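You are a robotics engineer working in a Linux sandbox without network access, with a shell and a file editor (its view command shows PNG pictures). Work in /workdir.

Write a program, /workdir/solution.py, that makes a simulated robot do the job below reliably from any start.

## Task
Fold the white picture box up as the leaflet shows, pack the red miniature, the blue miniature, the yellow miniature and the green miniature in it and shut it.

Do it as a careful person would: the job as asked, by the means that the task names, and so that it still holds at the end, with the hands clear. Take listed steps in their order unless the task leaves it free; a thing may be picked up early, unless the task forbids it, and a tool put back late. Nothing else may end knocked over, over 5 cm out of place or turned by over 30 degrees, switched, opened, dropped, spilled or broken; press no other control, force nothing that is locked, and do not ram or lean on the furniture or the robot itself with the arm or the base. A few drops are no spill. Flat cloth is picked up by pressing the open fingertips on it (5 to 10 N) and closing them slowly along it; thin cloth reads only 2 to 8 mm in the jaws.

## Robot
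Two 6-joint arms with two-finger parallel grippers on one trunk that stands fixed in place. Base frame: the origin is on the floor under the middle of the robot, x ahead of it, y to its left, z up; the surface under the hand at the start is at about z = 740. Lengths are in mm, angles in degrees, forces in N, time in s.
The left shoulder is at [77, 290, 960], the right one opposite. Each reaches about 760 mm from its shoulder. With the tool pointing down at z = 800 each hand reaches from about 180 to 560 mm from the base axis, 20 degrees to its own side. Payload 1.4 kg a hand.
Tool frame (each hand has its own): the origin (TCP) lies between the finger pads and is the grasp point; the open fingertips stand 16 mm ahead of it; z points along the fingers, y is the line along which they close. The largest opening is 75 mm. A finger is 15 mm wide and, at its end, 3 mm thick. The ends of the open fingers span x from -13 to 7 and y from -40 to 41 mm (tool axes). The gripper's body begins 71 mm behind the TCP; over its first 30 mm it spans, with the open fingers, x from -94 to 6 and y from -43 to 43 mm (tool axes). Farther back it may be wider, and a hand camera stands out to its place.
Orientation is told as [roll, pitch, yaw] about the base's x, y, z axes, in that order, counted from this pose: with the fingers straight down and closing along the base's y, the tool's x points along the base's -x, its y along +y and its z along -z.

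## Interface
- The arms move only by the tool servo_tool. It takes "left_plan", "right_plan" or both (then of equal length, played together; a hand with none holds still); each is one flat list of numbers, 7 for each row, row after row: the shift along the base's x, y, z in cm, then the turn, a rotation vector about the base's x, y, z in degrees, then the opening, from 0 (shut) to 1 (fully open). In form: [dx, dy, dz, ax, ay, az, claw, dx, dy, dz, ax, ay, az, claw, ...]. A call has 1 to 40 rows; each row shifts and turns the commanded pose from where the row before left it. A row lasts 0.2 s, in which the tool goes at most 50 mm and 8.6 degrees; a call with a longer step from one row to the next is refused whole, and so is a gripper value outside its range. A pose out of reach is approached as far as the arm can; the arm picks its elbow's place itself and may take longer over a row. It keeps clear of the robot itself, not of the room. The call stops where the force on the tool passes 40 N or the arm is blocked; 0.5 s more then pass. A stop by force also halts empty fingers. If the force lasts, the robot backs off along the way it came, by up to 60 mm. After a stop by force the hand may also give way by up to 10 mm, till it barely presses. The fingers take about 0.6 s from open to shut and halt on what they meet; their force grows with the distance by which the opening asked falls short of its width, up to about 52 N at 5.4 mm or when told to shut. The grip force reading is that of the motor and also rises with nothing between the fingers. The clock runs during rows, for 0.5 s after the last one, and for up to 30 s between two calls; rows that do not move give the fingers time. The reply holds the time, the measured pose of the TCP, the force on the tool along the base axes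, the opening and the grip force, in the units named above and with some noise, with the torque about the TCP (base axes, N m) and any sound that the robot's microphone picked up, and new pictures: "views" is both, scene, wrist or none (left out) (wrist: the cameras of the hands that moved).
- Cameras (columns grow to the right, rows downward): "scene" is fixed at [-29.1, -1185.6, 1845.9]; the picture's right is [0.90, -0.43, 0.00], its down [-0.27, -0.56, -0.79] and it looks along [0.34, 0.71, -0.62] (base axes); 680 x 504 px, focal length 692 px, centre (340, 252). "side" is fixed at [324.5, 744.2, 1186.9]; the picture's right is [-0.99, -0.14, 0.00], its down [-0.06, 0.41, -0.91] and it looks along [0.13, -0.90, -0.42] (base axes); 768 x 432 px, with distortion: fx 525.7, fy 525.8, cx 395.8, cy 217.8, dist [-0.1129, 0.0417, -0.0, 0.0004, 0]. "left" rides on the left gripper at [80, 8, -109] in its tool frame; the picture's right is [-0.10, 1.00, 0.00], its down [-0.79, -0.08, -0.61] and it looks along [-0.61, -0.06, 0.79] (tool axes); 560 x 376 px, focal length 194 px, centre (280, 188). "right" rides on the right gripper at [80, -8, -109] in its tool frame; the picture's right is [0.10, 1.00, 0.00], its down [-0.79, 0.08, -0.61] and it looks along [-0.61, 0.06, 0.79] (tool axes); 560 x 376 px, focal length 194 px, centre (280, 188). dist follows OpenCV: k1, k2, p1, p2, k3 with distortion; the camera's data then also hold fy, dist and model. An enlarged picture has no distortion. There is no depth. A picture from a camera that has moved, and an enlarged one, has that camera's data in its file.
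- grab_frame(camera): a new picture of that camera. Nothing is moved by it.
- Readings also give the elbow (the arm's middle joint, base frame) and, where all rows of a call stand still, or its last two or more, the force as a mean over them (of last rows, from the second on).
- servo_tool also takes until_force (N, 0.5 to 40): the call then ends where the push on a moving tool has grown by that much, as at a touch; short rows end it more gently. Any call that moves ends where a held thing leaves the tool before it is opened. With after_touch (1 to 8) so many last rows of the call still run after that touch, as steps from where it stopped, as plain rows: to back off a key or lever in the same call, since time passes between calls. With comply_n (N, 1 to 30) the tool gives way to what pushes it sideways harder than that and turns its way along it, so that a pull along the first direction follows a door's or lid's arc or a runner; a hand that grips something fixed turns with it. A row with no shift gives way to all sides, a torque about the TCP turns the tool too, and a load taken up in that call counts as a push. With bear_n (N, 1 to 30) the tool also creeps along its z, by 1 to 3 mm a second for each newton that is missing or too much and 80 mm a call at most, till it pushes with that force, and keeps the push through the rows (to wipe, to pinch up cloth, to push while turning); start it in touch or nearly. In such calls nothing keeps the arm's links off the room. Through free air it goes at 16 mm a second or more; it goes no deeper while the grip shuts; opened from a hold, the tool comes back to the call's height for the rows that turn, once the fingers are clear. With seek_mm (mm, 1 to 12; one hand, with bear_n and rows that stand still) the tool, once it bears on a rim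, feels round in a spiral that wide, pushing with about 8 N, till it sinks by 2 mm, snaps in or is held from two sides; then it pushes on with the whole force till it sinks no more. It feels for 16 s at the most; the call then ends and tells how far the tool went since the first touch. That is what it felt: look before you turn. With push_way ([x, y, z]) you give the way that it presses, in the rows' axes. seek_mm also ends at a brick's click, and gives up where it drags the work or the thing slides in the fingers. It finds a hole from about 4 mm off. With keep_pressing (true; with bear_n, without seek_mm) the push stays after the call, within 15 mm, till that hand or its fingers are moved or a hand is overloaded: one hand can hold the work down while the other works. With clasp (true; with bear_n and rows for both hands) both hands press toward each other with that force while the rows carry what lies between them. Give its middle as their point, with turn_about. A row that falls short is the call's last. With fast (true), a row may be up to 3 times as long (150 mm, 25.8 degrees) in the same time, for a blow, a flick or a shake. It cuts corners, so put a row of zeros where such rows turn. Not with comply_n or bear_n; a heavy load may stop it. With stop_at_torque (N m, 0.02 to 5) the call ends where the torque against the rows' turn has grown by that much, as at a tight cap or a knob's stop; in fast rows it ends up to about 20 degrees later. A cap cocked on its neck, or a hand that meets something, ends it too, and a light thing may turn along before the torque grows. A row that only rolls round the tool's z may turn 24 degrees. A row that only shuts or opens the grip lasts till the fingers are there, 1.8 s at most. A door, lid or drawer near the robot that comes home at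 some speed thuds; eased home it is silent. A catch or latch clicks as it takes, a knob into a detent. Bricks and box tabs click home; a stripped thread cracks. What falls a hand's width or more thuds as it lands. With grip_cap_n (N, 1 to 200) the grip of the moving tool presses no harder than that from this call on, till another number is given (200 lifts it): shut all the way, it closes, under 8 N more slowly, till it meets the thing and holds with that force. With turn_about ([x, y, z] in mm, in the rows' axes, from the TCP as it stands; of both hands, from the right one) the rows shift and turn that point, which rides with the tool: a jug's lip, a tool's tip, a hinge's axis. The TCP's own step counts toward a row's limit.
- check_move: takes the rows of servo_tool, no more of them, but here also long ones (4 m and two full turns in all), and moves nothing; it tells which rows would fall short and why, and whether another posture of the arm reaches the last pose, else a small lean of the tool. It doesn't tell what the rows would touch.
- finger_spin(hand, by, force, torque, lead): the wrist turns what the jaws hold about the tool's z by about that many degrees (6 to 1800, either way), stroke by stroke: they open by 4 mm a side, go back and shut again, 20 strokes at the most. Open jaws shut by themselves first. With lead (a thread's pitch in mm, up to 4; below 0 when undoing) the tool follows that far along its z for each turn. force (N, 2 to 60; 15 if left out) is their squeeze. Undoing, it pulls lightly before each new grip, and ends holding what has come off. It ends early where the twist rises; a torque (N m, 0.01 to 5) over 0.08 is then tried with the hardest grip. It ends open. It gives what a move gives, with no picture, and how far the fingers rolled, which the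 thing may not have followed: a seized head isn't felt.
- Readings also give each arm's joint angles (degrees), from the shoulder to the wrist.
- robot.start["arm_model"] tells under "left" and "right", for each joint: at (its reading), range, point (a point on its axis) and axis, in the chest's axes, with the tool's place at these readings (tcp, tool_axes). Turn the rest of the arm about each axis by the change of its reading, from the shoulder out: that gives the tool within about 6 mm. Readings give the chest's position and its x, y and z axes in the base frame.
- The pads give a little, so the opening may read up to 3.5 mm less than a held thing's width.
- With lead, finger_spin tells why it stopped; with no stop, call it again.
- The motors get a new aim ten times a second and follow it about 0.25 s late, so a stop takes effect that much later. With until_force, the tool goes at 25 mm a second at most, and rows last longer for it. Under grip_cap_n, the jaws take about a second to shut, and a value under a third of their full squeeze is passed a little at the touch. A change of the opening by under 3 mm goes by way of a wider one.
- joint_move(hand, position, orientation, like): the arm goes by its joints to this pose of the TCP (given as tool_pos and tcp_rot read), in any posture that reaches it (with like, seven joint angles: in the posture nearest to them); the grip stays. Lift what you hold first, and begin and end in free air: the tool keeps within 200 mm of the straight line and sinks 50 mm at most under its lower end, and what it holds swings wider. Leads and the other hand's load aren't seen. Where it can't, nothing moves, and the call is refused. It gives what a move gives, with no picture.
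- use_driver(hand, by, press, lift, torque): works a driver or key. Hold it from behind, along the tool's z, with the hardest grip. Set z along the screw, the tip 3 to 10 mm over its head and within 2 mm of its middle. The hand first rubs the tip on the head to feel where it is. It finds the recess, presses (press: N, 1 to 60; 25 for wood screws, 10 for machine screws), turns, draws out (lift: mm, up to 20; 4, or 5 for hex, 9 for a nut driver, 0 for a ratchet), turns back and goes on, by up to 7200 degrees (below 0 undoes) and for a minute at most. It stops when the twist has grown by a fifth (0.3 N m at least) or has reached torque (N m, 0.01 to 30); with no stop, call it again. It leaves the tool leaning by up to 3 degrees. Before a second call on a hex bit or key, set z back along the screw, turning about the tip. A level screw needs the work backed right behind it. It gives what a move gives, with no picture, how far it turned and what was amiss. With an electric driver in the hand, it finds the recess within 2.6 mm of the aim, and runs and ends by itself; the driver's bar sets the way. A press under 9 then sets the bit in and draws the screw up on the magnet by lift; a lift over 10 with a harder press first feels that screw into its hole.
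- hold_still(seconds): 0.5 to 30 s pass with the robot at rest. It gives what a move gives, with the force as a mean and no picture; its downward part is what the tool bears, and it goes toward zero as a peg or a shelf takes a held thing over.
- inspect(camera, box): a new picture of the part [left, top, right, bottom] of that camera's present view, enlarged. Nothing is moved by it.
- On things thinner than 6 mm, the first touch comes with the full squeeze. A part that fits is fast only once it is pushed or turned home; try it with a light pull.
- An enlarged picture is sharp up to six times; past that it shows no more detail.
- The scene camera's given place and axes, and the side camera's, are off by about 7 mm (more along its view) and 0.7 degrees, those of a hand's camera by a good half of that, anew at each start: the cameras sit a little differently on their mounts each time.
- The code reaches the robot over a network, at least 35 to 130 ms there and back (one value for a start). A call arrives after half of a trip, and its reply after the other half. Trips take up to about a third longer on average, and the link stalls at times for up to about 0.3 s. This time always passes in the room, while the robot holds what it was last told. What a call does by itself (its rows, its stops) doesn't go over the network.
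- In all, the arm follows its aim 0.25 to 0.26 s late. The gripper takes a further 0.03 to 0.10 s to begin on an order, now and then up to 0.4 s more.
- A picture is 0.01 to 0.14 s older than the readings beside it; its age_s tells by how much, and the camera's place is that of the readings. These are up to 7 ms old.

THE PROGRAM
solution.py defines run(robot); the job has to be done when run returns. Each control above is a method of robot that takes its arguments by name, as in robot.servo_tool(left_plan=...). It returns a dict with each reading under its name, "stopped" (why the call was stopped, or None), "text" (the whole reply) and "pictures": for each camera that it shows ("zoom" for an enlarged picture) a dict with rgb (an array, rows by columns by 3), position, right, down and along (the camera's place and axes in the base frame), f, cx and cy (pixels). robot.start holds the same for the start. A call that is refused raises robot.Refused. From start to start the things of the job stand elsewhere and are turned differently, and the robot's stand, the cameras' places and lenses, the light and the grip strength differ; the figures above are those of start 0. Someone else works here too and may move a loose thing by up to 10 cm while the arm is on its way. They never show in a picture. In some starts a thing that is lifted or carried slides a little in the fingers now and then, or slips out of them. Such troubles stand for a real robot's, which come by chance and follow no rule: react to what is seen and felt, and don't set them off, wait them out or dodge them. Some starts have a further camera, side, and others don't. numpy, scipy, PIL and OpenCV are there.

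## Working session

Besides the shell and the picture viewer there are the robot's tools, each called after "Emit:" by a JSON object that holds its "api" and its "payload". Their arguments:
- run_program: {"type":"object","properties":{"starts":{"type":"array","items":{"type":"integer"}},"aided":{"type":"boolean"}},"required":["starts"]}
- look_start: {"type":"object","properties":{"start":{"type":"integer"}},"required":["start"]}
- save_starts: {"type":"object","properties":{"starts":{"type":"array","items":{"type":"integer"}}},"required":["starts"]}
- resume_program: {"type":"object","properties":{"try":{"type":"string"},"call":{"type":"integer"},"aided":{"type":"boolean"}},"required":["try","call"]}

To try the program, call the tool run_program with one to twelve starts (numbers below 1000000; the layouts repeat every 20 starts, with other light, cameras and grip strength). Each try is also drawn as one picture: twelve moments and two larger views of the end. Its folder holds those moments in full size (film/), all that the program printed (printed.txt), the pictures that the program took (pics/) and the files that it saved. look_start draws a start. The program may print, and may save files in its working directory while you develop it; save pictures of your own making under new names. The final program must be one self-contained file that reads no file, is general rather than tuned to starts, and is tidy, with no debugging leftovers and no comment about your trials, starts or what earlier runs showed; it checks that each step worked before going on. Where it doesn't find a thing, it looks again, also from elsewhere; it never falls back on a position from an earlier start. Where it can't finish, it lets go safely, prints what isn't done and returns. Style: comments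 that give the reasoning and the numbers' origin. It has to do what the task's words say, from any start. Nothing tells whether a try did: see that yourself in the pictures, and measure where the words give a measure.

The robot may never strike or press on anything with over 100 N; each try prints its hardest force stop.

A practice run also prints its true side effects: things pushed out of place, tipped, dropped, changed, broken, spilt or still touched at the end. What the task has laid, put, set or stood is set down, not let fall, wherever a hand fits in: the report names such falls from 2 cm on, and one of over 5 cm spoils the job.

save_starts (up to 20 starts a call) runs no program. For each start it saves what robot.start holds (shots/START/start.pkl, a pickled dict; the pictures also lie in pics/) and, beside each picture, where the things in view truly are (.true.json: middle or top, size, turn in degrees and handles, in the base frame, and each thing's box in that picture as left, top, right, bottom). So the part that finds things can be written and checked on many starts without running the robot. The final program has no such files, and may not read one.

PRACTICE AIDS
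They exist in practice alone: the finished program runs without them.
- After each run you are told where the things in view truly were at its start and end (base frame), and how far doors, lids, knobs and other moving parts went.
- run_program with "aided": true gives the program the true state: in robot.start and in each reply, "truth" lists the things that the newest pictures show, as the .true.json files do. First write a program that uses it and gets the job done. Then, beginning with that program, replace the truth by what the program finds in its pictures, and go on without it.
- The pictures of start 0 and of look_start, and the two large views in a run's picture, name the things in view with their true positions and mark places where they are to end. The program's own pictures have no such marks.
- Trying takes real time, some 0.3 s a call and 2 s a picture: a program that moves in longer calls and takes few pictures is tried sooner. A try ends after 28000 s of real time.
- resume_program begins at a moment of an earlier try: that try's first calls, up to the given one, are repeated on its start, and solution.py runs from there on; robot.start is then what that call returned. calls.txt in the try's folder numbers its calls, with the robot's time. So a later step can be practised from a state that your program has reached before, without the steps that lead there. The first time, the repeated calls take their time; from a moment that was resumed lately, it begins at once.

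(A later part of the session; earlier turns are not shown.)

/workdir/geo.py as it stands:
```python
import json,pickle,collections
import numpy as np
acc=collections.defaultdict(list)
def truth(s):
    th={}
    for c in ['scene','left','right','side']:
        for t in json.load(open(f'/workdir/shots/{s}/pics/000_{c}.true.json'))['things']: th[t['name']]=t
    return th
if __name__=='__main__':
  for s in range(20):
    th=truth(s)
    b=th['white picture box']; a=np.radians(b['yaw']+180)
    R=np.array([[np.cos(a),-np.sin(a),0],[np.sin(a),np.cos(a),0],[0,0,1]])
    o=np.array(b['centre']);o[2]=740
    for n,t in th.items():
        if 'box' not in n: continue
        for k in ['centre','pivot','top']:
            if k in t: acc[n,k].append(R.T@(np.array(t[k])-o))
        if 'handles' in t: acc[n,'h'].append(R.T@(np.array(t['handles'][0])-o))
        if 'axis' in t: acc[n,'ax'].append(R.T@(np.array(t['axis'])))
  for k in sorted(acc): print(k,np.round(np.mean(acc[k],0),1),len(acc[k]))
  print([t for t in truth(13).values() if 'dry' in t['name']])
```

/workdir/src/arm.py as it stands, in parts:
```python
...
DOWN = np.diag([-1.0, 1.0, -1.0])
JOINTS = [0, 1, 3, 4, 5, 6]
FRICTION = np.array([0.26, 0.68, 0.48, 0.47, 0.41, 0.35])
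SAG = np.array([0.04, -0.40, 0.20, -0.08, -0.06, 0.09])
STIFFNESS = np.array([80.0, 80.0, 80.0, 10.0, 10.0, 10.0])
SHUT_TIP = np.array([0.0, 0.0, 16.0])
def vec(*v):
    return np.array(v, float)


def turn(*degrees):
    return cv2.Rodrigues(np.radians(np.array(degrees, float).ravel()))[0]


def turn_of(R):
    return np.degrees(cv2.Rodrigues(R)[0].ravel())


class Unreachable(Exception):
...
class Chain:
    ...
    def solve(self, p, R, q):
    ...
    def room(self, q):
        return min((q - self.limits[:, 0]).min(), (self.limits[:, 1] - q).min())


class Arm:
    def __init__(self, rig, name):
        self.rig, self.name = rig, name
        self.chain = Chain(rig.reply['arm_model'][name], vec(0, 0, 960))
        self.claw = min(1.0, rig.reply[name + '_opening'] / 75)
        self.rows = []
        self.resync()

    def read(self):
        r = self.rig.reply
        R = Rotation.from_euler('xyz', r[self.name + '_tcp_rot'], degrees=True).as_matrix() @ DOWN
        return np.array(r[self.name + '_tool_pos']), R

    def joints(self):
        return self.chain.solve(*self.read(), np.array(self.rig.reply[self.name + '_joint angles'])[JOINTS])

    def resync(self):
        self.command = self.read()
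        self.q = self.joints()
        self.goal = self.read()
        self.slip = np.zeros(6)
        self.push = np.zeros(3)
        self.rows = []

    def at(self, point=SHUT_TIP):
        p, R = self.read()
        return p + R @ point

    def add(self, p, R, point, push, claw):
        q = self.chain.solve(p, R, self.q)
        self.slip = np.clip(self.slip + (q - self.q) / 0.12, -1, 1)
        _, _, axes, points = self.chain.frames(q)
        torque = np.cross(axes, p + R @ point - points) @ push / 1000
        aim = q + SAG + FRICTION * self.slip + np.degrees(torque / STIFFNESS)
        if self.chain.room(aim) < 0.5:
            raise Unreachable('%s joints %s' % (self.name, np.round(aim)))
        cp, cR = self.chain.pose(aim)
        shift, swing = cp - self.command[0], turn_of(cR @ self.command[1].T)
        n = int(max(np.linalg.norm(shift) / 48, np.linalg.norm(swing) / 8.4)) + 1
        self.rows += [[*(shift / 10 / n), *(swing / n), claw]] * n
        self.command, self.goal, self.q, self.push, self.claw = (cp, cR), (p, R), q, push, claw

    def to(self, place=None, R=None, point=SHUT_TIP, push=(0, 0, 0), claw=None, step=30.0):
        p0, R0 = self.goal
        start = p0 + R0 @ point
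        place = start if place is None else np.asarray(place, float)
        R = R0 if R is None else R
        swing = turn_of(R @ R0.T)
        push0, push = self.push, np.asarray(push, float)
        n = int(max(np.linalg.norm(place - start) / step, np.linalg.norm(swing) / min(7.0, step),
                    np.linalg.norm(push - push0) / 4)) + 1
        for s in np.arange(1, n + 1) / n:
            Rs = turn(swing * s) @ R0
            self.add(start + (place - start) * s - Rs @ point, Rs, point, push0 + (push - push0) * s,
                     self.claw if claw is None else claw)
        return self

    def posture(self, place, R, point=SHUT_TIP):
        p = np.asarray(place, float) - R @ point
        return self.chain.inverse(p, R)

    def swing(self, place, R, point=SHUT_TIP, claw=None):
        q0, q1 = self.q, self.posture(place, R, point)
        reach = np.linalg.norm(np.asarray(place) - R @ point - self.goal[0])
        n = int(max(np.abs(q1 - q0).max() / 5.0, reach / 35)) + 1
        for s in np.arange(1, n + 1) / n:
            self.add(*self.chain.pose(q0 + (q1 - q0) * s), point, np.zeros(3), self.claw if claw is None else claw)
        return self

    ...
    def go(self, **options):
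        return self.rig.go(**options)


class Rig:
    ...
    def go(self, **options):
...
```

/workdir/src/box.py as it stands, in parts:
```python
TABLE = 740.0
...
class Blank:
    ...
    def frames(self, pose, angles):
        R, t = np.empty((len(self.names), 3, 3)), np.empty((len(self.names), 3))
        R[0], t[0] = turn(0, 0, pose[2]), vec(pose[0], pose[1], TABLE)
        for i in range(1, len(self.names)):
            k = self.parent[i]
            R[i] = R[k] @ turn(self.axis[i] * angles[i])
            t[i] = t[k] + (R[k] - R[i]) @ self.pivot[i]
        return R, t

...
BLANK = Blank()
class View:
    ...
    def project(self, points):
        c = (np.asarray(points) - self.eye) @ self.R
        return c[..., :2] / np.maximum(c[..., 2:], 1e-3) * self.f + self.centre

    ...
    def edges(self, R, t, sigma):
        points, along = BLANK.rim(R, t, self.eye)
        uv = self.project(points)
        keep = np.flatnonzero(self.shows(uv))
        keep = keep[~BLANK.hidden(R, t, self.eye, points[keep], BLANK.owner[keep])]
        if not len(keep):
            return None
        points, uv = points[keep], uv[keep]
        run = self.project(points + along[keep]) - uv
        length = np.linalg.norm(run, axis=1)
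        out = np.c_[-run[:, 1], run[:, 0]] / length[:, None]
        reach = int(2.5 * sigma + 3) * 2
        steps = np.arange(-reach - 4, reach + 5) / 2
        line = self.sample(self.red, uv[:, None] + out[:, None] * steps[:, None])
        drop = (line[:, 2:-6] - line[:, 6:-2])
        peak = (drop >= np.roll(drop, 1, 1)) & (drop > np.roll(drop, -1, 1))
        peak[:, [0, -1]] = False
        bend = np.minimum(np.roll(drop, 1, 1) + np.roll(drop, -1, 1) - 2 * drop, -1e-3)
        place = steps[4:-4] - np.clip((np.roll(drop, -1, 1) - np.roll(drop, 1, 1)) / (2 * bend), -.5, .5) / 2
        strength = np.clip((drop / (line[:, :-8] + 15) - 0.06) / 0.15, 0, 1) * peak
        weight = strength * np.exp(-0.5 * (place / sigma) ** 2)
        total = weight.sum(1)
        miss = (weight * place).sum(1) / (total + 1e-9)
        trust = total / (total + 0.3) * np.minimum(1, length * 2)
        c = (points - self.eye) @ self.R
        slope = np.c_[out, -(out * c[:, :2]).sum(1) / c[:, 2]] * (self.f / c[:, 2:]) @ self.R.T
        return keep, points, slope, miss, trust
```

```bash
cd /workdir; python3 - <<'E'
s=open('src/arm.py').read()
a=s.index('class Arm:'); b=s.index('    def to(self')
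s=s[:a]+'''class Arm:
    def __init__(self, rig, name):
        self.rig, self.name = rig, name
        self.chain = Chain(rig.reply['arm_model'][name], np.array(rig.reply['chest position']))
        self.claw = min(1.0, rig.reply[name + '_opening'] / 75)
        self.error = lambda q: np.zeros(6)
        self.slip = np.zeros(6)
        self.resync()

    def reading(self):
        r = self.rig.reply
        R = Rotation.from_euler('xyz', r[self.name + '_tcp_rot'], degrees=True).as_matrix() @ DOWN
        return np.array(r[self.name + '_tool_pos']), R

    def joints(self):
        return self.chain.solve(*self.reading(), np.array(self.rig.reply[self.name + '_joint angles'])[JOINTS])

    def true(self, q):
        return q + self.error(q) - BACKLASH * self.slip

    def pose(self):
        return self.chain.pose(self.true(self.joints()))

    def goal(self):
        return self.chain.pose(self.true(self.q))

    def resync(self):
        self.command = self.reading()
        self.q = self.joints()
        self.push = np.zeros(3)
        self.rows = []

    def at(self, point=SHUT_TIP):
        p, R = self.pose()
        return p + R @ point

    def opening(self):
        return self.rig.reply[self.name + '_opening']

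    def add(self, p, R, point, push, claw):
        before = self.true(self.q)
        wanted = self.chain.solve(p, R, before)
        self.slip = np.clip(self.slip + (wanted - before) / 0.12, -1, 1)
        q = self.q + wanted - before
        q += wanted - self.true(q)
        _, _, axes, points = self.chain.frames(q)
        torque = np.cross(axes, p + R @ point - points) @ push / 1000
        aim = q + SAG + FRICTION * self.slip + np.degrees(torque / STIFFNESS)
        if self.chain.room(aim) < 0.5:
            raise Unreachable('%s joints %s' % (self.name, np.round(aim)))
        cp, cR = self.chain.pose(aim)
        shift, swing = cp - self.command[0], turn_of(cR @ self.command[1].T)
        n = int(max(np.linalg.norm(shift) / 48, np.linalg.norm(swing) / 8.4)) + 1
        self.rows += [[*(shift / 10 / n), *(swing / n), claw]] * n
        self.command, self.q, self.push, self.claw = (cp, cR), q, push, claw

'''+s[b:]
s=s.replace("p0, R0 = self.goal\n","p0, R0 = self.goal()\n").replace("self.goal[0]","self.goal()[0]").replace("q0, q1 = self.q, self","q0, q1 = self.true(self.q), self")
s=s.replace("STIFFNESS =","BACKLASH = np.array([0.15, 0.06, 0.04, 0.06, 0.05, 0.03])\nSTIFFNESS =")
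open('src/arm.py','w').write(s)
E
cat > src/eye.py <<'E'


FINGER_APEX = vec(6.0, 39.0, 13.5)


def hand_parts(opening):
    parts = []
    for side in (1, -1):
        y = opening / 2
        parts.append(vec((6, y, 16), (-6, y, 16), (6, y + 3, 16), (-6, y + 3, 16), (6, y + 9, -15), (-30, y + 9, -15),
                         (6, y, -15), (-30, y, -15)) * vec(1, side, 1))
        parts.append(vec((6, y + 9, -15), (-30, y + 9, -15), (6, y, -15), (-30, y, -15), (6, y + 30, -60),
                         (-95, y + 30, -62), (6, y, -62), (-95, y, -62)) * vec(1, side, 1))
    wide = max(45, opening / 2 + 32)
    parts.append(np.array([(x, y, z) for x in (8, -95) for y in (wide, -wide) for z in (-58, -100)], float))
    return parts


def tube(a, b, radius):
    return np.array([end + radius * d for end in (a, b) for d in np.vstack([np.eye(3), -np.eye(3)]) * 1.3])


class Tracker:
    def __init__(self, rig):
        self.rig = rig
        hand = [1.2, 1.2, 1.2, 2.5, 2.5, 2.5] + [0.3] * 12 + [*LOCAL] + [4.0] * 3 + [0.4] * 3
        self.P = np.diag(vec(10, 10, 3, 3, *[0.2] * 15, *hand, *hand) ** 2)
        self.x = np.zeros(len(self.P))
        self.box, self.angles = self.x[:4], self.x[4:19]
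        self.first, self.seen_at, self.mount = {}, {}, {}
        for k, arm in enumerate((rig.left, rig.right)):
            self.first[arm] = 19 + 30 * k
            self.seen_at[arm] = arm.q
            p, R = arm.reading()
            view = View(rig.reply['pictures'][arm.name])
            self.mount[arm] = R.T @ (view.eye - p), R.T @ view.R
            arm.error = lambda q, arm=arm: self.basis(arm, q) @ self.x[self.first[arm]:self.first[arm] + 24]

    def kinship(self, arm, q):
        return np.exp(-np.linalg.norm(q - self.seen_at[arm]) / 40)

    def basis(self, arm, q):
        a = np.radians(2 * q)
        return np.hstack([np.eye(6), np.diag(np.sin(a)), np.diag(np.cos(a)), np.eye(6) * self.kinship(arm, q)])

    def camera_in_tool(self, arm):
        off = self.x[self.first[arm] + 24:self.first[arm] + 30]
        return self.mount[arm][0] + off[:3], turn(off[3:]) @ self.mount[arm][1]

    def aim(self, view, arm, q):
        p, R, axes, points = arm.chain.frames(arm.true(q))
        eye, Rc = self.camera_in_tool(arm)
        view.eye, view.R = p + R @ eye, R @ Rc
        moves = np.zeros((6, len(self.x)))
        k = self.first[arm]
        moves[:, k:k + 24] = np.vstack([np.radians(np.cross(axes, view.eye - points).T), axes.T]) @ self.basis(arm, q)
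        moves[:3, k + 24:k + 27] = moves[3:, k + 27:k + 30] = R
        return moves

    def cover(self, view, arm):
        for other in self.first:
            p, R, _, joints = other.chain.frames(other.true(other.joints()))
            parts = [part @ R.T + p for part in hand_parts(other.opening())]
            if other is not arm:
                parts += [tube(p + R @ vec(-45, 0, -100), joints[4], 35), tube(joints[4], joints[3], 35),
                          tube(joints[3], joints[2], 35), tube(p + R @ vec(0, 0, -120), p + R @ vec(90, 0, -115), 20)]
            for part in parts:
                part = part[(part - view.eye) @ view.R[:, 2] > 5]
                if len(part) > 2:
                    uv = np.clip(view.project(part), -5000, 5000).astype(np.int32)
                    cv2.fillConvexPoly(view.free, cv2.convexHull(uv), 0)
        view.free = cv2.erode(view.free, np.ones((9, 9), np.uint8))

    def forget(self, index, sd, value=None):
        self.P[index, :] = self.P[:, index] = 0
        self.P[index, index] = sd ** 2
        if value is not None:
            self.x[index] = value

    def expect(self, sd, **angles):
        for name, value in angles.items():
            self.forget(4 + BLANK.names.index(name), sd, value)

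    def loosen(self, mm, degrees):
        self.P[[0, 1, 3], [0, 1, 3]] += vec(mm, mm, degrees) ** 2

    def frames(self):
        return BLANK.frames(self.box, self.angles)

    def take(self, arm, picture):
        q = arm.joints()
        local = np.arange(18, 24) + self.first[arm]
        keep = 0.9 * self.kinship(arm, q)
        self.x[local] *= keep
        self.P[local, :] *= keep
        self.P[:, local] *= keep
        self.P[local, local] += (1 - keep ** 2) * LOCAL ** 2
        self.seen_at[arm] = q
        view = View(picture)
        self.aim(view, arm, q)
        self.cover(view, arm)
        return view, arm, q

    def equations(self, shot, R, t, sigma):
        view = shot[0]
        camera = self.aim(*shot)
        keep, points, slope, miss, trust = view.edges(R, t, sigma)
        J = -np.c_[slope, np.radians(np.cross(points - view.eye, slope))] @ camera
        J[:, :3] = slope
        J[:, 3] = np.radians(np.cross(points - t[0], slope)[:, 2])
        axes, pivots = np.einsum('kij,kj->ki', R, BLANK.axis), np.einsum('kij,kj->ki', R, BLANK.pivot) + t
        lever = np.cross(points[:, None] - pivots, slope[:, None])
        J[:, 4:19] = np.radians((lever * axes).sum(2)) * BLANK.moves[BLANK.owner[keep]]
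        return J, miss, trust

    def fit(self, shots, widest):
        before, prior = self.x.copy(), np.linalg.inv(self.P)
        for sigma in [s for s in (14, 10, 7, 5, 3.5, 2.5, 1.7, 1.2, 0.8) if s <= widest for _ in range(2)]:
            R, t = self.frames()
            J, miss, trust = (np.concatenate(v) for v in zip(*[self.equations(s, R, t, sigma) for s in shots]))
            weighted = J.T * trust / (1.5 * sigma) ** 2
            H = weighted @ J + prior
            self.x += np.linalg.solve(H, weighted @ miss - prior @ (self.x - before))
        self.P = np.linalg.inv(H)
        return (trust > 0.4).sum(), len(trust)

    def see_fingers(self, arm, pictures):
        view = View(pictures[0])
        bright = np.max([p['rgb'][..., 1] for p in pictures], 0).astype(np.float32)
        k = self.first[arm] + 24
        for side in (1, -1):
            apex = FINGER_APEX * vec(1, side, 1)
            view.eye, view.R = self.camera_in_tool(arm)
            guess = view.project(apex)
            left, top = guess.astype(int) - 22
            patch = cv2.resize(bright[top:top + 50, left:left + 45], None, fx=4, fy=4, interpolation=cv2.INTER_CUBIC)
            dark = patch < np.percentile(patch, (3, 60)).mean()
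            _, labels, stats, _ = cv2.connectedComponentsWithStats(dark.astype(np.uint8))
            rows, columns = np.nonzero(labels == 1 + np.argmax(stats[1:, cv2.CC_STAT_AREA]))
            found = vec(columns[rows < rows.min() + 12].mean(), rows.min()) / 4 - 0.375 + (left, top)
            slope = np.array([view.project(apex + d) - guess for d in np.eye(3)]).T
            J = np.zeros((2, len(self.x)))
            J[:, k:k + 6] = -np.c_[slope, np.radians(np.cross(apex - view.eye, slope))]
            gain = self.P @ J.T @ np.linalg.inv(J @ self.P @ J.T + 0.3 ** 2 * np.eye(2))
            self.x += gain @ (found - guess)
            self.P -= gain @ J @ self.P
E
sed -i 's/^FINGER_APEX = .*/&\nLOCAL = vec(0.12, 0.2, 0.25, 0.25, 0.25, 0.2)/' src/eye.py
python3 - <<'E'
s=open('/workdir/src/box.py').read()
s=s.replace("R[0], t[0] = turn(0, 0, pose[2]), vec(pose[0], pose[1], TABLE)","R[0], t[0] = turn(0, 0, pose[3]), pose[:3]")
s=s.replace("""        if not len(keep):
            return None
""","""        if not len(keep):
            return keep, np.zeros((0, 3)), np.zeros((0, 3)), np.zeros(0), np.zeros(0)
""")
open('/workdir/src/box.py','w').write(s)
E
cat > src/dev.py <<'E'
import pickle,builtins
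LOG=open('log.txt','w')
def log(*a): builtins.print(*a,file=LOG,flush=True)
def f1(v): return '('+' '.join('%.1f'%x for x in np.ravel(v))+')'
TN={'left side':'side+','right side':'side-','left front ear':'ear+','right front ear':'ear-','left back ear':'heel+','right back ear':'heel-','front wall':'front','wall top':'top','inner wall':'inner','back wall':'back','lid':'lid','left lid wing':'wing+','right lid wing':'wing-','lid flap':'flap'}
def tr(r): return {t['name'].replace('white picture box','').strip():t for t in r.get('truth',[])}
def tangs(r): return {TN[k]:v['now'] for k,v in tr(r).items() if 'now' in v and k in TN}
def angs(r):
    t=tr(r); a=tangs(r)
    return ' '.join('%s=%.0f'%(k,a[k]) for k in BLANK.names if abs(a.get(k,0))>.7)+(' box %s %s t%s'%(f1(t['']['centre']),(t['']['yaw']+360)%360-180,t['']['tilt']) if '' in t else '')
def save(n,rgb): cv2.imwrite(n+'.png',rgb[...,::-1])
def _note(self,arms):
    for l in self.reply['text'].split('\n'):
        if not l.startswith(('time','left_','right_','chest','left joints','right joints','stops so far')): log('  >>',l[:220])
Rig.note=_note
def draw(v,R,t,k=1):
    im=cv2.resize(v.rgb,None,fx=k,fy=k,interpolation=cv2.INTER_CUBIC)
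    keep,P,sl,miss,w=v.edges(R,t,1)
    for u,ww in zip(v.project(P),w): cv2.circle(im,tuple(int(x) for x in np.round((u+.5)*k-.5)),1,(255,0,0) if ww<.4 else (0,0,255),-1)
    return im
class Lab:
    """aided experiments: hinge angles from the truth, hand poses from pictures"""
    def __init__(s,robot):
        s.robot=robot; s.g=Rig(robot); s.L,s.R=s.g.left,s.g.right; s.T=Tracker(s.g); s.n=0; s.rec=[]
        t=tr(robot.start)['']; s.T.box[:]=*t['centre'][:2],740,(t['yaw']+360)%360-180
        s.truth={}
    def B(s): return turn(0,0,s.T.box[3])
    def W(s,*p): return s.T.box[:3]+s.B()@vec(*p)
    def local(s,P): return s.B().T@(P-s.T.box[:3])
    def look(s,*arms,widest=7,pt=None,tag=''):
        shots=[]
        for a in arms:
            r=s.robot.grab_frame(camera=a.name); s.truth.update(tangs(r))
            shots.append(s.T.take(a,r['pictures'][a.name]))
        s.T.expect(1,**s.truth); s.T.loosen(2,1)
        q=s.T.fit(shots,widest) if not DRY else (0,0)
        s.rec.append(dict(shots=[(v.rgb,v.free,v.eye,v.R,v.f,v.centre) for v,_,_ in shots],box=s.T.box.copy(),truth=dict(s.truth),tag=tag))
        for v,a,_ in shots:
            save('v%02d'%s.n,draw(v,*s.T.frames())); s.n+=1
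        a=arms[0]
        log('v%02d'%(s.n-1),tag,a.name[0],'fit %d/%d'%q,f1(s.T.box),'tip',f1(s.local(a.at(SHUT_TIP if pt is None else pt))),'op',a.opening(),'F',f1(s.B().T@s.g.reply[a.name+'_force']),'|',angs(r))
        return r
    def zoom(s,cam,P=None,w=70,tag=''):
        if cam in('left','right'): box=[190,90,430,250]
        else:
            u=View(CAMS[cam]).project(P); box=[int(u[0]-w),int(u[1]-w*.7),int(u[0]+w),int(u[1]+w*.7)]
        r=s.robot.inspect(camera=cam,box=box); s.truth.update(tangs(r)); save('v%02d'%s.n,r['pictures']['zoom']['rgb']); s.n+=1
        log('v%02d'%(s.n-1),tag,'zoom',cam,angs(r))
    def calibrate(s):
        CAMS.update(s.robot.start['pictures'])
        c=s.T.box[:3].copy(); pics={s.L:[],s.R:[]}
        for k,(dx,dy,z,tx,ty,yaw) in enumerate(((40,150,150,-20,0,-20),(90,130,110,-10,-20,-75),(60,130,100,-35,0,30))):
            for a,sg in((s.L,1),(s.R,-1)):
                a.swing(vec(max(c[0]+dx,340),np.clip(c[1]-60,-60,60)+sg*dy,740+z),turn(tx*sg,ty,0)@turn(0,0,yaw*sg)@DOWN,claw=1)
            s.g.go(); s.look(s.L,s.R,widest=14 if k==0 else 7)
            for a,sh in zip((s.L,s.R),s.rec[-1]['shots']): pics[a].append(dict(s.robot.start['pictures'][a.name],rgb=sh[0]))
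        for a in pics: s.T.see_fingers(a,pics[a])
    def done(s): pickle.dump(s.rec,open('rec.pkl','wb'))
CAMS={}
import os; DRY=os.getcwd().startswith('/tmp/dry')
E
cat > mk <<'E'
#!/bin/bash
cd /workdir; cat src/arm.py src/box.py src/eye.py src/dev.py src/e.py > solution.py; for s in "$@"; do python3 dry.py $s 2>&1 | tail -6; done
E
cat > src/e.py <<'E'
def run(robot):
    s=Lab(robot); s.calibrate(); L,Rt,g,W=s.L,s.R,s.g,s.W
    P=vec(0,38.5,16)
    # holder
    Rh=s.B()@turn(20,0,0)@DOWN
    L.swing(W(60,200,120),DOWN); Rt.swing(W(0,-60,60),Rh,claw=0); g.go(); s.look(Rt)
    Rt.to(W(20,-70,12)).go(); s.look(Rt)
    Rt.to(W(20,-70,2),step=3).to(push=(0,0,-20)).go(); s.look(Rt,tag='pressed')
    for tilt,obl in((5,0),(15,0),(30,60),(45,70)):
        Rl=s.B()@turn(0,0,-90+obl)@turn(-tilt,0,0)@DOWN
        try:
            L.swing(W(142,50,60),Rl,P).to(W(142,50,12),point=P).go(); s.look(L,pt=P,tag='hover %d %d'%(tilt,obl))
            L.to(W(136,50,0),point=P,step=3,push=(0,0,-1.5)).go(); s.look(L,pt=P,tag='down')
            L.to(W(130,50,0),point=P,step=2,push=s.B()@(-4,0,-1)).go(); s.look(L,pt=P,tag='poke'); s.zoom('left')
            L.to(W(129,50,10),point=P,step=2,push=s.B()@(-4,0,0)).go(); s.look(L,pt=P,tag='lift'); s.zoom('left')
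            L.to(W(145,50,12),point=P).to(W(145,50,70),point=P).go()
        except Unreachable as e: log('UNREACH',tilt,obl,e); L.rows=[]; L.resync()
    s.done()
E
./mk 5; grep UNR /tmp/dry/log.txt
```

```text
dry ok
```

```bash
cd /workdir; sed -i 's/^        Rl=s.B()@turn(0,0,-90+obl)/        P=vec(5 if obl else 0,37.5,16); Rl=s.B()@turn(0,0,-90+obl)/' src/e.py; ./mk 5
```

```text
dry ok
```

Emit:
{"api": "run_program", "payload": {"starts": [5], "aided": true}}

```text
start 5: the program ran to its end; ended at 55 s after 59 calls; force stops 0; side effects: flat box is still touched; picture: runs/017_start5/film.png
truly, at the start (base frame, mm): white picture box middle [312.0, 2.0, 741.0], turned -174.0 degrees; red miniature middle [540.0, 29.0, 754.0], turned -92.0 degrees; white picture box inside top [312.0, 1.0, 743.0], turned -174.0 degrees; blue miniature middle [533.0, -53.0, 754.0], turned -97.0 degrees; yellow miniature middle [526.0, -135.0, 754.0], turned -94.0 degrees; green miniature middle [519.0, -216.0, 754.0], turned -98.0 degrees; white picture box front wall middle [299.0, 118.0, 741.0], turned to -0.0 degrees (shut 90.0, open 0.0); white picture box lid middle [336.0, -224.0, 741.0], turned to 0.0 degrees (shut 90.0, open 0.0); white picture box wall top middle [297.0, 141.0, 741.0], turned to 0.0 degrees (shut 90.0, open 0.0); white picture box inner wall middle [294.0, 163.0, 741.0], turned to 0.0 degrees (shut 90.0, open 0.0); white picture box left lid wing middle [438.0, -215.0, 741.0], turned to 0.0 degrees (shut 90.0, open 0.0); white picture box left front ear middle [409.0, 131.0, 741.0], turned to 0.0 degrees (shut 90.0, open 0.0); white picture box lid flap middle [348.0, -330.0, 741.0], turned to 0.0 degrees (shut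 90.0, open 0.0); white picture box back wall middle [324.0, -113.0, 741.0], turned to -0.0 degrees (shut 90.0, open 0.0); white picture box right lid wing middle [235.0, -237.0, 741.0], turned to 0.0 degrees (shut 90.0, open 0.0); white picture box right front ear middle [189.0, 107.0, 741.0], turned to 0.0 degrees (shut 90.0, open 0.0)
truly, at the end (base frame, mm): white picture box middle [309.0, 2.0, 741.0], turned -173.0 degrees; red miniature middle [540.0, 29.0, 754.0], turned -92.0 degrees; white picture box inside top [310.0, 0.0, 743.0], turned -173.0 degrees; blue miniature middle [533.0, -53.0, 754.0], turned -97.0 degrees; yellow miniature middle [526.0, -135.0, 754.0], turned -94.0 degrees; green miniature middle [519.0, -216.0, 754.0], turned -98.0 degrees; white picture box back wall middle [324.0, -114.0, 741.0], turned to 0.2 degrees (shut 90.0, open 0.0); white picture box left back ear middle [434.0, -99.0, 742.0], turned to 0.2 degrees (shut 90.0, open 0.0); white picture box left side middle [420.0, 15.0, 741.0], turned to 0.1 degrees (shut 90.0, open 0.0); white picture box right back ear middle [214.0, -127.0, 742.0], turned to 0.1 degrees (shut 90.0, open 0.0); white picture box left front ear middle [405.0, 132.0, 742.0], turned to 0.0 degrees (shut 90.0, open 0.0); white picture box right side middle [199.0, -12.0, 742.0], turned to 0.1 degrees (shut 90.0, open 0.0); white picture box lid middle [337.0, -224.0, 742.0], turned to -0.2 degrees (shut 90.0, open 0.0); white picture box left lid wing middle [439.0, -214.0, 742.0], turned to 0.0 degrees (shut 90.0, open 0.0); drying board middle [529.0, -94.0, 743.0], turned -95.0 degrees; white picture box front wall middle [295.0, 117.0, 742.0], turned to -0.0 degrees (shut 90.0, open 0.0)
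truly, parts that move: white picture box front wall turns from 90 (shut) to 0 (open) degrees: -0 at the start, -0 to -0 on the way, -0 at the end; white picture box lid turns from 90 (shut) to 0 (open) degrees: 0 at the start, -0.2 to 0 on the way, -0.2 at the end; white picture box wall top turns from 90 (shut) to 0 (open) degrees: 0 at the start, 0 to 0 on the way, -0 at the end; white picture box inner wall turns from 90 (shut) to 0 (open) degrees: 0 at the start, 0 to 0 on the way, -0 at the end; white picture box left lid wing turns from 90 (shut) to 0 (open) degrees: 0 at the start, 0 to 0 on the way, 0 at the end; white picture box left front ear turns from 90 (shut) to 0 (open) degrees: 0 at the start, 0 to 0 on the way, 0 at the end; white picture box lid flap turns from 90 (shut) to 0 (open) degrees: 0 at the start, 0 to 0 on the way, 0 at the end; white picture box back wall turns from 90 (shut) to 0 (open) degrees: -0 at the start, -0 to 0.2 on the way, 0.2 at the end
```

```bash
cd /workdir; cat > last <<'E'
#!/bin/bash
ls -d /workdir/runs/*_start$1 | tail -1
E
chmod +x last; cat $(./last 5)/log.txt
```

```text
v01  l fit 723/790 (306.1 0.1 740.0 6.4) tip (49.4 91.4 148.2) op 75.0 F (2.0 -2.2 2.1) |  box (312.0 2.0 741.0) 6.0 t0
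v03  l fit 527/596 (305.6 2.0 740.3 6.4) tip (100.8 62.4 108.7) op 75.0 F (1.1 -0.3 0.9) |  box (312.0 2.0 741.0) 6.0 t0
v05  l fit 472/479 (305.8 3.1 740.2 6.3) tip (75.0 62.0 100.5) op 75.0 F (2.3 -0.7 1.9) |  box (312.0 2.0 741.0) 6.0 t0
v06  r fit 280/280 (305.3 3.6 740.1 6.4) tip (-0.4 -59.9 58.2) op 0.0 F (2.7 0.3 1.3) |  box (312.0 2.0 741.0) 6.0 t0
v07  r fit 227/228 (304.4 3.5 740.3 6.5) tip (20.3 -70.0 13.5) op 0.0 F (-4.2 -1.2 1.4) |  box (312.0 2.0 741.0) 6.0 t0
v08 pressed r fit 205/205 (305.4 2.3 739.9 6.7) tip (18.0 -70.1 1.8) op 0.0 F (-0.7 -0.3 19.7) |  box (312.0 2.0 741.0) 6.0 t0
v09 hover 5 0 l fit 182/184 (304.7 2.6 740.1 6.4) tip (141.5 47.9 16.9) op 75.0 F (0.3 0.6 1.4) |  box (312.0 2.0 741.0) 6.0 t0
v10 down l fit 164/167 (304.2 2.3 740.1 6.4) tip (135.3 49.7 0.6) op 75.0 F (2.0 -1.0 3.4) |  box (312.0 2.0 741.0) 6.0 t0
v11 poke l fit 149/152 (302.7 1.5 740.1 6.4) tip (129.9 49.1 0.1) op 75.0 F (10.1 -3.0 -1.5) |  box (312.0 2.0 741.0) 6.0 t0
v12  zoom left  box (312.0 2.0 741.0) 6.0 t0
v13 lift l fit 148/153 (302.0 0.9 740.1 6.7) tip (129.8 49.1 3.6) op 75.0 F (8.0 -1.7 -3.5) | side+=5 box (311.0 2.0 741.0) 7.0 t0
v14  zoom left side+=5 box (310.0 2.0 741.0) 7.0 t0
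v15 hover 15 0 l fit 219/227 (303.2 2.3 740.1 6.7) tip (140.7 47.5 15.3) op 75.0 F (0.1 -1.2 1.8) | side+=1 box (310.0 2.0 741.0) 7.0 t0
v16 down l fit 213/222 (302.9 1.7 740.1 6.8) tip (137.8 49.9 0.9) op 75.0 F (1.7 -1.4 5.0) | side+=1 box (310.0 2.0 741.0) 7.0 t0
v17 poke l fit 198/203 (302.0 1.1 740.1 6.7) tip (129.9 48.0 0.6) op 75.0 F (5.9 -0.3 0.2) | side+=1 box (310.0 2.0 741.0) 7.0 t0
v18  zoom left side+=1 box (310.0 2.0 741.0) 7.0 t0
v19 lift l fit 196/203 (301.8 0.4 740.1 6.8) tip (129.8 48.3 3.5) op 75.0 F (9.7 -3.0 -4.0) | side+=5 box (310.0 2.0 741.0) 7.0 t0
v20  zoom left side+=5 box (310.0 2.0 741.0) 7.0 t0
v21 hover 30 60 l fit 197/220 (303.0 1.4 740.3 7.2) tip (140.2 48.5 16.5) op 75.0 F (0.6 -0.1 1.1) | side+=1 box (310.0 2.0 741.0) 7.0 t0
v22 down l fit 201/235 (302.5 1.1 740.3 7.1) tip (137.3 50.2 1.4) op 74.8 F (0.6 -0.7 4.6) | side+=1 box (310.0 2.0 741.0) 7.0 t0
v23 poke l fit 212/243 (301.7 1.2 740.2 7.0) tip (130.6 50.3 1.3) op 75.0 F (10.9 -2.3 -1.1) |  box (310.0 2.0 741.0) 7.0 t0
v24  zoom left  box (310.0 2.0 741.0) 7.0 t0
v25 lift l fit 212/217 (303.0 2.4 740.2 7.1) tip (92.5 54.6 10.9) op 75.0 F (1.7 -1.4 -1.9) |  box (310.0 2.0 741.0) 7.0 t0
v26  zoom left  box (310.0 2.0 741.0) 7.0 t0
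v27 hover 45 70 l fit 161/206 (303.1 2.0 740.3 7.2) tip (142.3 50.2 16.7) op 75.0 F (1.6 0.4 1.3) |  box (310.0 2.0 741.0) 7.0 t0
v28 down l fit 173/220 (302.9 1.9 740.3 7.2) tip (135.9 50.5 2.1) op 74.8 F (3.6 -0.2 3.5) |  box (310.0 2.0 741.0) 7.0 t0
v29 poke l fit 168/221 (301.3 1.8 740.3 7.0) tip (130.6 50.1 2.0) op 75.0 F (10.2 -1.7 -1.4) |  box (310.0 2.0 741.0) 7.0 t0
v30  zoom left  box (310.0 2.0 741.0) 7.0 t0
v31 lift l fit 206/232 (302.2 2.2 740.3 7.1) tip (94.4 54.7 9.7) op 75.0 F (3.8 -1.3 -1.7) |  box (309.0 2.0 741.0) 7.0 t0
v32  zoom left  box (309.0 2.0 741.0) 7.0 t0
```

```bash
cd /workdir
cat > src/e.py <<'E'
def run(robot):
    s=Lab(robot); s.calibrate(); L,Rt,g,W=s.L,s.R,s.g,s.W
    P=vec(0,37.5,16)
    Rh=s.B()@turn(20,0,0)@DOWN
    L.swing(W(60,200,120),DOWN); Rt.swing(W(0,-60,60),Rh,claw=0); g.go(); s.look(Rt)
    Rt.to(W(40,-70,12)).to(W(40,-70,2),step=3).to(push=(0,0,-22)).go(); s.look(Rt,tag='pressed')
    Rl=s.B()@turn(0,0,-90)@turn(-10,0,0)@DOWN
    L.swing(W(142,50,60),Rl,P).to(W(140,50,12),point=P).go(); s.look(L,pt=P,tag='hover')
    L.to(W(136,50,0),point=P,step=3,push=(0,0,-1.5)).go()
    L.to(W(130,50,0),point=P,step=2,push=s.B()@(-3,0,-1)).go(); s.look(L,pt=P,tag='poke')
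    for th in (15,30,45,60):
        a=np.radians(th); L.to(W(91.5+39*np.cos(a),50,39*np.sin(a)),point=P,step=2,push=s.B()@(-3*np.cos(a)-2*np.sin(a),0,2*np.cos(a)-1*np.sin(a))).go(); s.look(L,pt=P,tag='arc%d'%th)
    for x in (93,86,80,72,62):
        L.to(W(x,50,27),point=P,step=3,push=s.B()@(-2,0,0)).go(); s.look(L,pt=P,tag='x%d'%x)
        L.to(W(118,50,27),point=P,step=10).go(); s.look(L,pt=P,tag='free')
    robot.hold_still(seconds=20); s.look(L,pt=P,tag='wait')
    s.done()
E
./mk 5
```

```text
dry ok
```

Emit:
{"api": "run_program", "payload": {"starts": [5], "aided": true}}

```text
start 5: the program ran to its end; ended at 76 s after 48 calls; force stops 0; side effects: flat box is still touched; picture: runs/018_start5/film.png
truly, at the start (base frame, mm): white picture box middle [312.0, 2.0, 741.0], turned -174.0 degrees; red miniature middle [540.0, 29.0, 754.0], turned -92.0 degrees; white picture box inside top [312.0, 1.0, 743.0], turned -174.0 degrees; blue miniature middle [533.0, -53.0, 754.0], turned -97.0 degrees; yellow miniature middle [526.0, -135.0, 754.0], turned -94.0 degrees; green miniature middle [519.0, -216.0, 754.0], turned -98.0 degrees; white picture box front wall middle [299.0, 118.0, 741.0], turned to -0.0 degrees (shut 90.0, open 0.0); white picture box lid middle [336.0, -224.0, 741.0], turned to 0.0 degrees (shut 90.0, open 0.0); white picture box wall top middle [297.0, 141.0, 741.0], turned to 0.0 degrees (shut 90.0, open 0.0); white picture box inner wall middle [294.0, 163.0, 741.0], turned to 0.0 degrees (shut 90.0, open 0.0); white picture box left lid wing middle [438.0, -215.0, 741.0], turned to 0.0 degrees (shut 90.0, open 0.0); white picture box left front ear middle [409.0, 131.0, 741.0], turned to 0.0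 degrees (shut 90.0, open 0.0); white picture box lid flap middle [348.0, -330.0, 741.0], turned to 0.0 degrees (shut 90.0, open 0.0); white picture box back wall middle [324.0, -113.0, 741.0], turned to -0.0 degrees (shut 90.0, open 0.0); white picture box right lid wing middle [235.0, -237.0, 741.0], turned to 0.0 degrees (shut 90.0, open 0.0); white picture box right front ear middle [189.0, 107.0, 741.0], turned to 0.0 degrees (shut 90.0, open 0.0)
truly, at the end (base frame, mm): white picture box middle [312.0, 2.0, 741.0], turned -174.0 degrees; red miniature middle [540.0, 29.0, 754.0], turned -92.0 degrees; white picture box inside top [312.0, 1.0, 743.0], turned -174.0 degrees; blue miniature middle [533.0, -53.0, 754.0], turned -97.0 degrees; yellow miniature middle [526.0, -135.0, 754.0], turned -94.0 degrees; green miniature middle [519.0, -216.0, 754.0], turned -98.0 degrees; white picture box back wall middle [324.0, -113.0, 741.0], turned to 0.2 degrees (shut 90.0, open 0.0); white picture box left side middle [422.0, 14.0, 742.0], turned to 1.3 degrees (shut 90.0, open 0.0); white picture box left back ear middle [434.0, -100.0, 742.0], turned to 0.1 degrees (shut 90.0, open 0.0); white picture box left front ear middle [409.0, 131.0, 742.0], turned to -0.0 degrees (shut 90.0, open 0.0); white picture box front wall middle [299.0, 118.0, 742.0], turned to -0.0 degrees (shut 90.0, open 0.0); white picture box wall top middle [296.0, 141.0, 742.0], turned to -0.0 degrees (shut 90.0, open 0.0); white picture box inner wall middle [294.0, 163.0, 742.0], turned to -0.0 degrees (shut 90.0, open 0.0); white picture box right back ear middle [214.0, -125.0, 742.0], turned to 0.1 degrees (shut 90.0, open 0.0); white picture box lid middle [336.0, -224.0, 742.0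], turned to -0.2 degrees (shut 90.0, open 0.0); white picture box left lid wing middle [438.0, -215.0, 742.0], turned to 0.0 degrees (shut 90.0, open 0.0)
truly, parts that move: white picture box front wall turns from 90 (shut) to 0 (open) degrees: -0 at the start, -0 to -0 on the way, -0 at the end; white picture box lid turns from 90 (shut) to 0 (open) degrees: 0 at the start, -0.2 to 0 on the way, -0.2 at the end; white picture box wall top turns from 90 (shut) to 0 (open) degrees: 0 at the start, 0 to 0 on the way, -0 at the end; white picture box inner wall turns from 90 (shut) to 0 (open) degrees: 0 at the start, 0 to 0 on the way, -0 at the end; white picture box left lid wing turns from 90 (shut) to 0 (open) degrees: 0 at the start, 0 to 0 on the way, 0 at the end; white picture box left front ear turns from 90 (shut) to 0 (open) degrees: 0 at the start, 0 to 0 on the way, -0 at the end; white picture box lid flap turns from 90 (shut) to 0 (open) degrees: 0 at the start, 0 to 0 on the way, 0 at the end; white picture box back wall turns from 90 (shut) to 0 (open) degrees: -0 at the start, -0 to 0.2 on the way, 0.2 at the end
```

```bash
cd /workdir; tail -n +5 $(./last 5)/log.txt
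```

```text
v07 pressed r fit 191/191 (305.5 1.5 740.4 6.8) tip (37.8 -71.3 2.4) op 0.0 F (-0.8 0.2 21.6) |  box (312.0 2.0 741.0) 6.0 t0
v08 hover l fit 212/216 (304.3 2.3 740.4 6.3) tip (141.4 48.8 17.5) op 75.0 F (0.4 -0.2 1.6) |  box (312.0 2.0 741.0) 6.0 t0
v09 poke l fit 175/178 (303.4 0.9 740.4 6.2) tip (130.0 49.2 0.5) op 75.0 F (5.6 -2.0 0.7) |  box (312.0 2.0 741.0) 6.0 t0
v10 arc15 l fit 196/199 (304.4 1.9 740.4 6.2) tip (106.4 54.7 11.3) op 75.0 F (5.1 -2.3 -1.3) | side+=1 box (312.0 2.0 741.0) 6.0 t0
v11 arc30 l fit 196/200 (303.8 2.1 740.4 6.2) tip (98.6 58.4 19.2) op 75.0 F (4.4 -2.4 -1.9) | side+=1 box (312.0 2.0 741.0) 6.0 t0
v12 arc45 l fit 197/201 (303.9 2.1 740.4 6.3) tip (90.1 57.9 27.4) op 75.0 F (4.1 -3.2 -0.9) | side+=1 box (312.0 2.0 741.0) 6.0 t0
v13 arc60 l fit 198/202 (303.8 2.1 740.4 6.2) tip (85.3 55.7 31.3) op 75.0 F (3.6 -2.5 -0.7) | side+=1 box (312.0 2.0 741.0) 6.0 t0
v14 x93 l fit 189/194 (303.9 2.1 740.4 6.3) tip (74.5 52.9 25.0) op 75.0 F (4.0 -3.7 -0.6) | side+=1 box (312.0 2.0 741.0) 6.0 t0
v15 free l fit 197/200 (303.7 2.4 740.5 6.3) tip (116.0 50.5 29.9) op 75.0 F (-2.7 0.9 0.9) | side+=1 box (312.0 2.0 741.0) 6.0 t0
v16 x86 l fit 194/199 (303.6 1.7 740.5 6.3) tip (70.4 54.9 26.0) op 75.0 F (6.0 -5.5 -2.6) | side+=1 box (312.0 2.0 741.0) 6.0 t0
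v17 free l fit 198/201 (303.6 2.3 740.5 6.3) tip (116.5 50.5 30.1) op 75.0 F (-4.9 3.7 1.6) | side+=1 box (312.0 2.0 741.0) 6.0 t0
v18 x80 l fit 189/194 (303.6 1.8 740.6 6.3) tip (64.4 54.3 26.1) op 75.0 F (3.9 -3.2 -0.8) | side+=1 box (312.0 2.0 741.0) 6.0 t0
v19 free l fit 198/202 (303.8 2.2 740.7 6.3) tip (116.6 50.8 30.3) op 75.0 F (-0.4 -0.4 -0.2) | side+=1 box (312.0 2.0 741.0) 6.0 t0
v20 x72 l fit 186/191 (303.6 1.8 740.7 6.3) tip (57.6 54.0 26.6) op 75.0 F (3.8 -3.0 -0.5) | side+=1 box (312.0 2.0 741.0) 6.0 t0
v21 free l fit 198/201 (303.8 2.0 740.8 6.3) tip (116.7 50.5 30.7) op 75.0 F (-4.8 3.3 1.1) | side+=1 box (312.0 2.0 741.0) 6.0 t0
v22 x62 l fit 186/191 (303.2 1.3 740.9 6.3) tip (47.6 54.0 26.1) op 75.0 F (5.7 -4.9 -2.1) | side+=1 box (312.0 2.0 741.0) 6.0 t0
v23 free l fit 197/200 (303.9 1.7 741.0 6.3) tip (116.5 50.1 30.9) op 75.0 F (-5.5 5.4 -0.1) | side+=1 box (312.0 2.0 741.0) 6.0 t0
v24 wait l fit 196/200 (303.0 1.5 741.0 6.3) tip (117.7 50.2 30.9) op 75.0 F (-5.5 5.4 -0.1) | side+=1 box (312.0 2.0 741.0) 6.0 t0
```

```bash
cd /workdir; cat > src/e.py <<'E'
def run(robot):
    s=Lab(robot); s.calibrate(); L,Rt,g,W=s.L,s.R,s.g,s.W
    P=vec(0,37.5,16)
    Rh=s.B()@turn(25,0,0)@DOWN
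    L.swing(W(60,200,120),DOWN); Rt.swing(W(0,-60,60),Rh,claw=0); g.go(); s.look(Rt)
    Rt.to(W(10,-20,12)).to(W(10,-20,2),step=3).to(push=(0,0,-30)).go(); s.look(Rt,tag='pressed')
    Rl=s.B()@turn(-12,0,0)@turn(0,0,-90)@turn(-10,0,0)@DOWN
    for F in (4,7,11):
        L.swing(W(142,30,60),Rl,P).to(W(140,30,12),point=P).go(); s.look(L,pt=P,tag='hover')
        L.to(W(136,30,0),point=P,step=3,push=(0,0,-1.5)).go()
        L.to(W(130,30,0),point=P,step=2,push=s.B()@(-F,0,-1)).go(); s.look(L,pt=P,tag='poke %d'%F)
        for th in (5,10,15,20,30):
            a=np.radians(th); L.to(W(91.5+39*np.cos(a),30,39*np.sin(a)),point=P,step=1,push=s.B()@(-F,0,2)).go(); r=s.look(L,pt=P,tag='arc%d'%th); s.zoom('left')
            if s.truth['side+']<2 and th>5: break
        L.to(W(145,30,30),point=P).go(); s.look(L,pt=P,tag='free')
        if s.truth['side+']>4: break
    s.done()
E
./mk 5
```

```text
    with contextlib.redirect_stdout(io.StringIO()): m['run'](Fake())
                                                    ~~~~~~~~^^^^^^^^
  File "/workdir/solution.py", line 573, in run
    if s.truth['side+']<2 and th>5: break
       ~~~~~~~^^^^^^^^^
KeyError: 'side+'
```

Emit:
{"api": "run_program", "payload": {"starts": [5], "aided": true}}

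```text
start 5: the program ran to its end; ended at 49 s after 52 calls; force stops 1, the hardest at 40 N; side effects: flat box is still touched; picture: runs/019_start5/film.png
truly, at the start (base frame, mm): white picture box middle [312.0, 2.0, 741.0], turned -174.0 degrees; red miniature middle [540.0, 29.0, 754.0], turned -92.0 degrees; white picture box inside top [312.0, 1.0, 743.0], turned -174.0 degrees; blue miniature middle [533.0, -53.0, 754.0], turned -97.0 degrees; yellow miniature middle [526.0, -135.0, 754.0], turned -94.0 degrees; green miniature middle [519.0, -216.0, 754.0], turned -98.0 degrees; white picture box front wall middle [299.0, 118.0, 741.0], turned to -0.0 degrees (shut 90.0, open 0.0); white picture box lid middle [336.0, -224.0, 741.0], turned to 0.0 degrees (shut 90.0, open 0.0); white picture box wall top middle [297.0, 141.0, 741.0], turned to 0.0 degrees (shut 90.0, open 0.0); white picture box inner wall middle [294.0, 163.0, 741.0], turned to 0.0 degrees (shut 90.0, open 0.0); white picture box left lid wing middle [438.0, -215.0, 741.0], turned to 0.0 degrees (shut 90.0, open 0.0); white picture box left front ear middle [409.0, 131.0, 741.0], turned to 0.0 degrees (shut 90.0, open 0.0); white picture box lid flap middle [348.0, -330.0, 741.0], turned to 0.0 degrees (shut 90.0, open 0.0); white picture box back wall middle [324.0, -113.0, 741.0], turned to -0.0 degrees (shut 90.0, open 0.0); white picture box right lid wing middle [235.0, -237.0, 741.0], turned to 0.0 degrees (shut 90.0, open 0.0); white picture box right front ear middle [189.0, 107.0, 741.0], turned to 0.0 degrees (shut 90.0, open 0.0)
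truly, at the end (base frame, mm): white picture box middle [313.0, 2.0, 741.0], turned -174.0 degrees; red miniature middle [540.0, 29.0, 754.0], turned -92.0 degrees; white picture box inside top [313.0, 0.0, 743.0], turned -174.0 degrees; blue miniature middle [533.0, -53.0, 754.0], turned -97.0 degrees; yellow miniature middle [526.0, -135.0, 754.0], turned -94.0 degrees; green miniature middle [519.0, -216.0, 754.0], turned -98.0 degrees; white picture box back wall middle [325.0, -114.0, 742.0], turned to 0.0 degrees (shut 90.0, open 0.0); white picture box left side middle [424.0, 13.0, 742.0], turned to 0.3 degrees (shut 90.0, open 0.0); white picture box front wall middle [301.0, 117.0, 742.0], turned to 0.1 degrees (shut 90.0, open 0.0); white picture box left front ear middle [411.0, 130.0, 742.0], turned to 0.0 degrees (shut 90.0, open 0.0); white picture box wall top middle [299.0, 140.0, 742.0], turned to -0.0 degrees (shut 90.0, open 0.0); white picture box right side middle [203.0, -10.0, 742.0], turned to 0.1 degrees (shut 90.0, open 0.0); white picture box inner wall middle [296.0, 162.0, 742.0], turned to -0.0 degrees (shut 90.0, open 0.0); white picture box left back ear middle [436.0, -102.0, 742.0], turned to 0.6 degrees (shut 90.0, open 0.0); white picture box right back ear middle [215.0, -125.0, 742.0], turned to 0.1 degrees (shut 90.0, open 0.0); white picture box right front ear middle [191.0, 107.0, 742.0], turned to 0.0 degrees (shut 90.0, open 0.0)
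truly, parts that move: white picture box front wall turns from 90 (shut) to 0 (open) degrees: -0 at the start, -0 to 0.1 on the way, 0.1 at the end; white picture box lid turns from 90 (shut) to 0 (open) degrees: 0 at the start, 0 to 0 on the way, 0 at the end; white picture box wall top turns from 90 (shut) to 0 (open) degrees: 0 at the start, 0 to 0 on the way, -0 at the end; white picture box inner wall turns from 90 (shut) to 0 (open) degrees: 0 at the start, 0 to 0 on the way, -0 at the end; white picture box left lid wing turns from 90 (shut) to 0 (open) degrees: 0 at the start, 0 to 0 on the way, 0 at the end; white picture box left front ear turns from 90 (shut) to 0 (open) degrees: 0 at the start, 0 to 0 on the way, 0 at the end; white picture box lid flap turns from 90 (shut) to 0 (open) degrees: 0 at the start, 0 to 0 on the way, 0 at the end; white picture box back wall turns from 90 (shut) to 0 (open) degrees: -0 at the start, -0 to 0.2 on the way, 0 at the end
```

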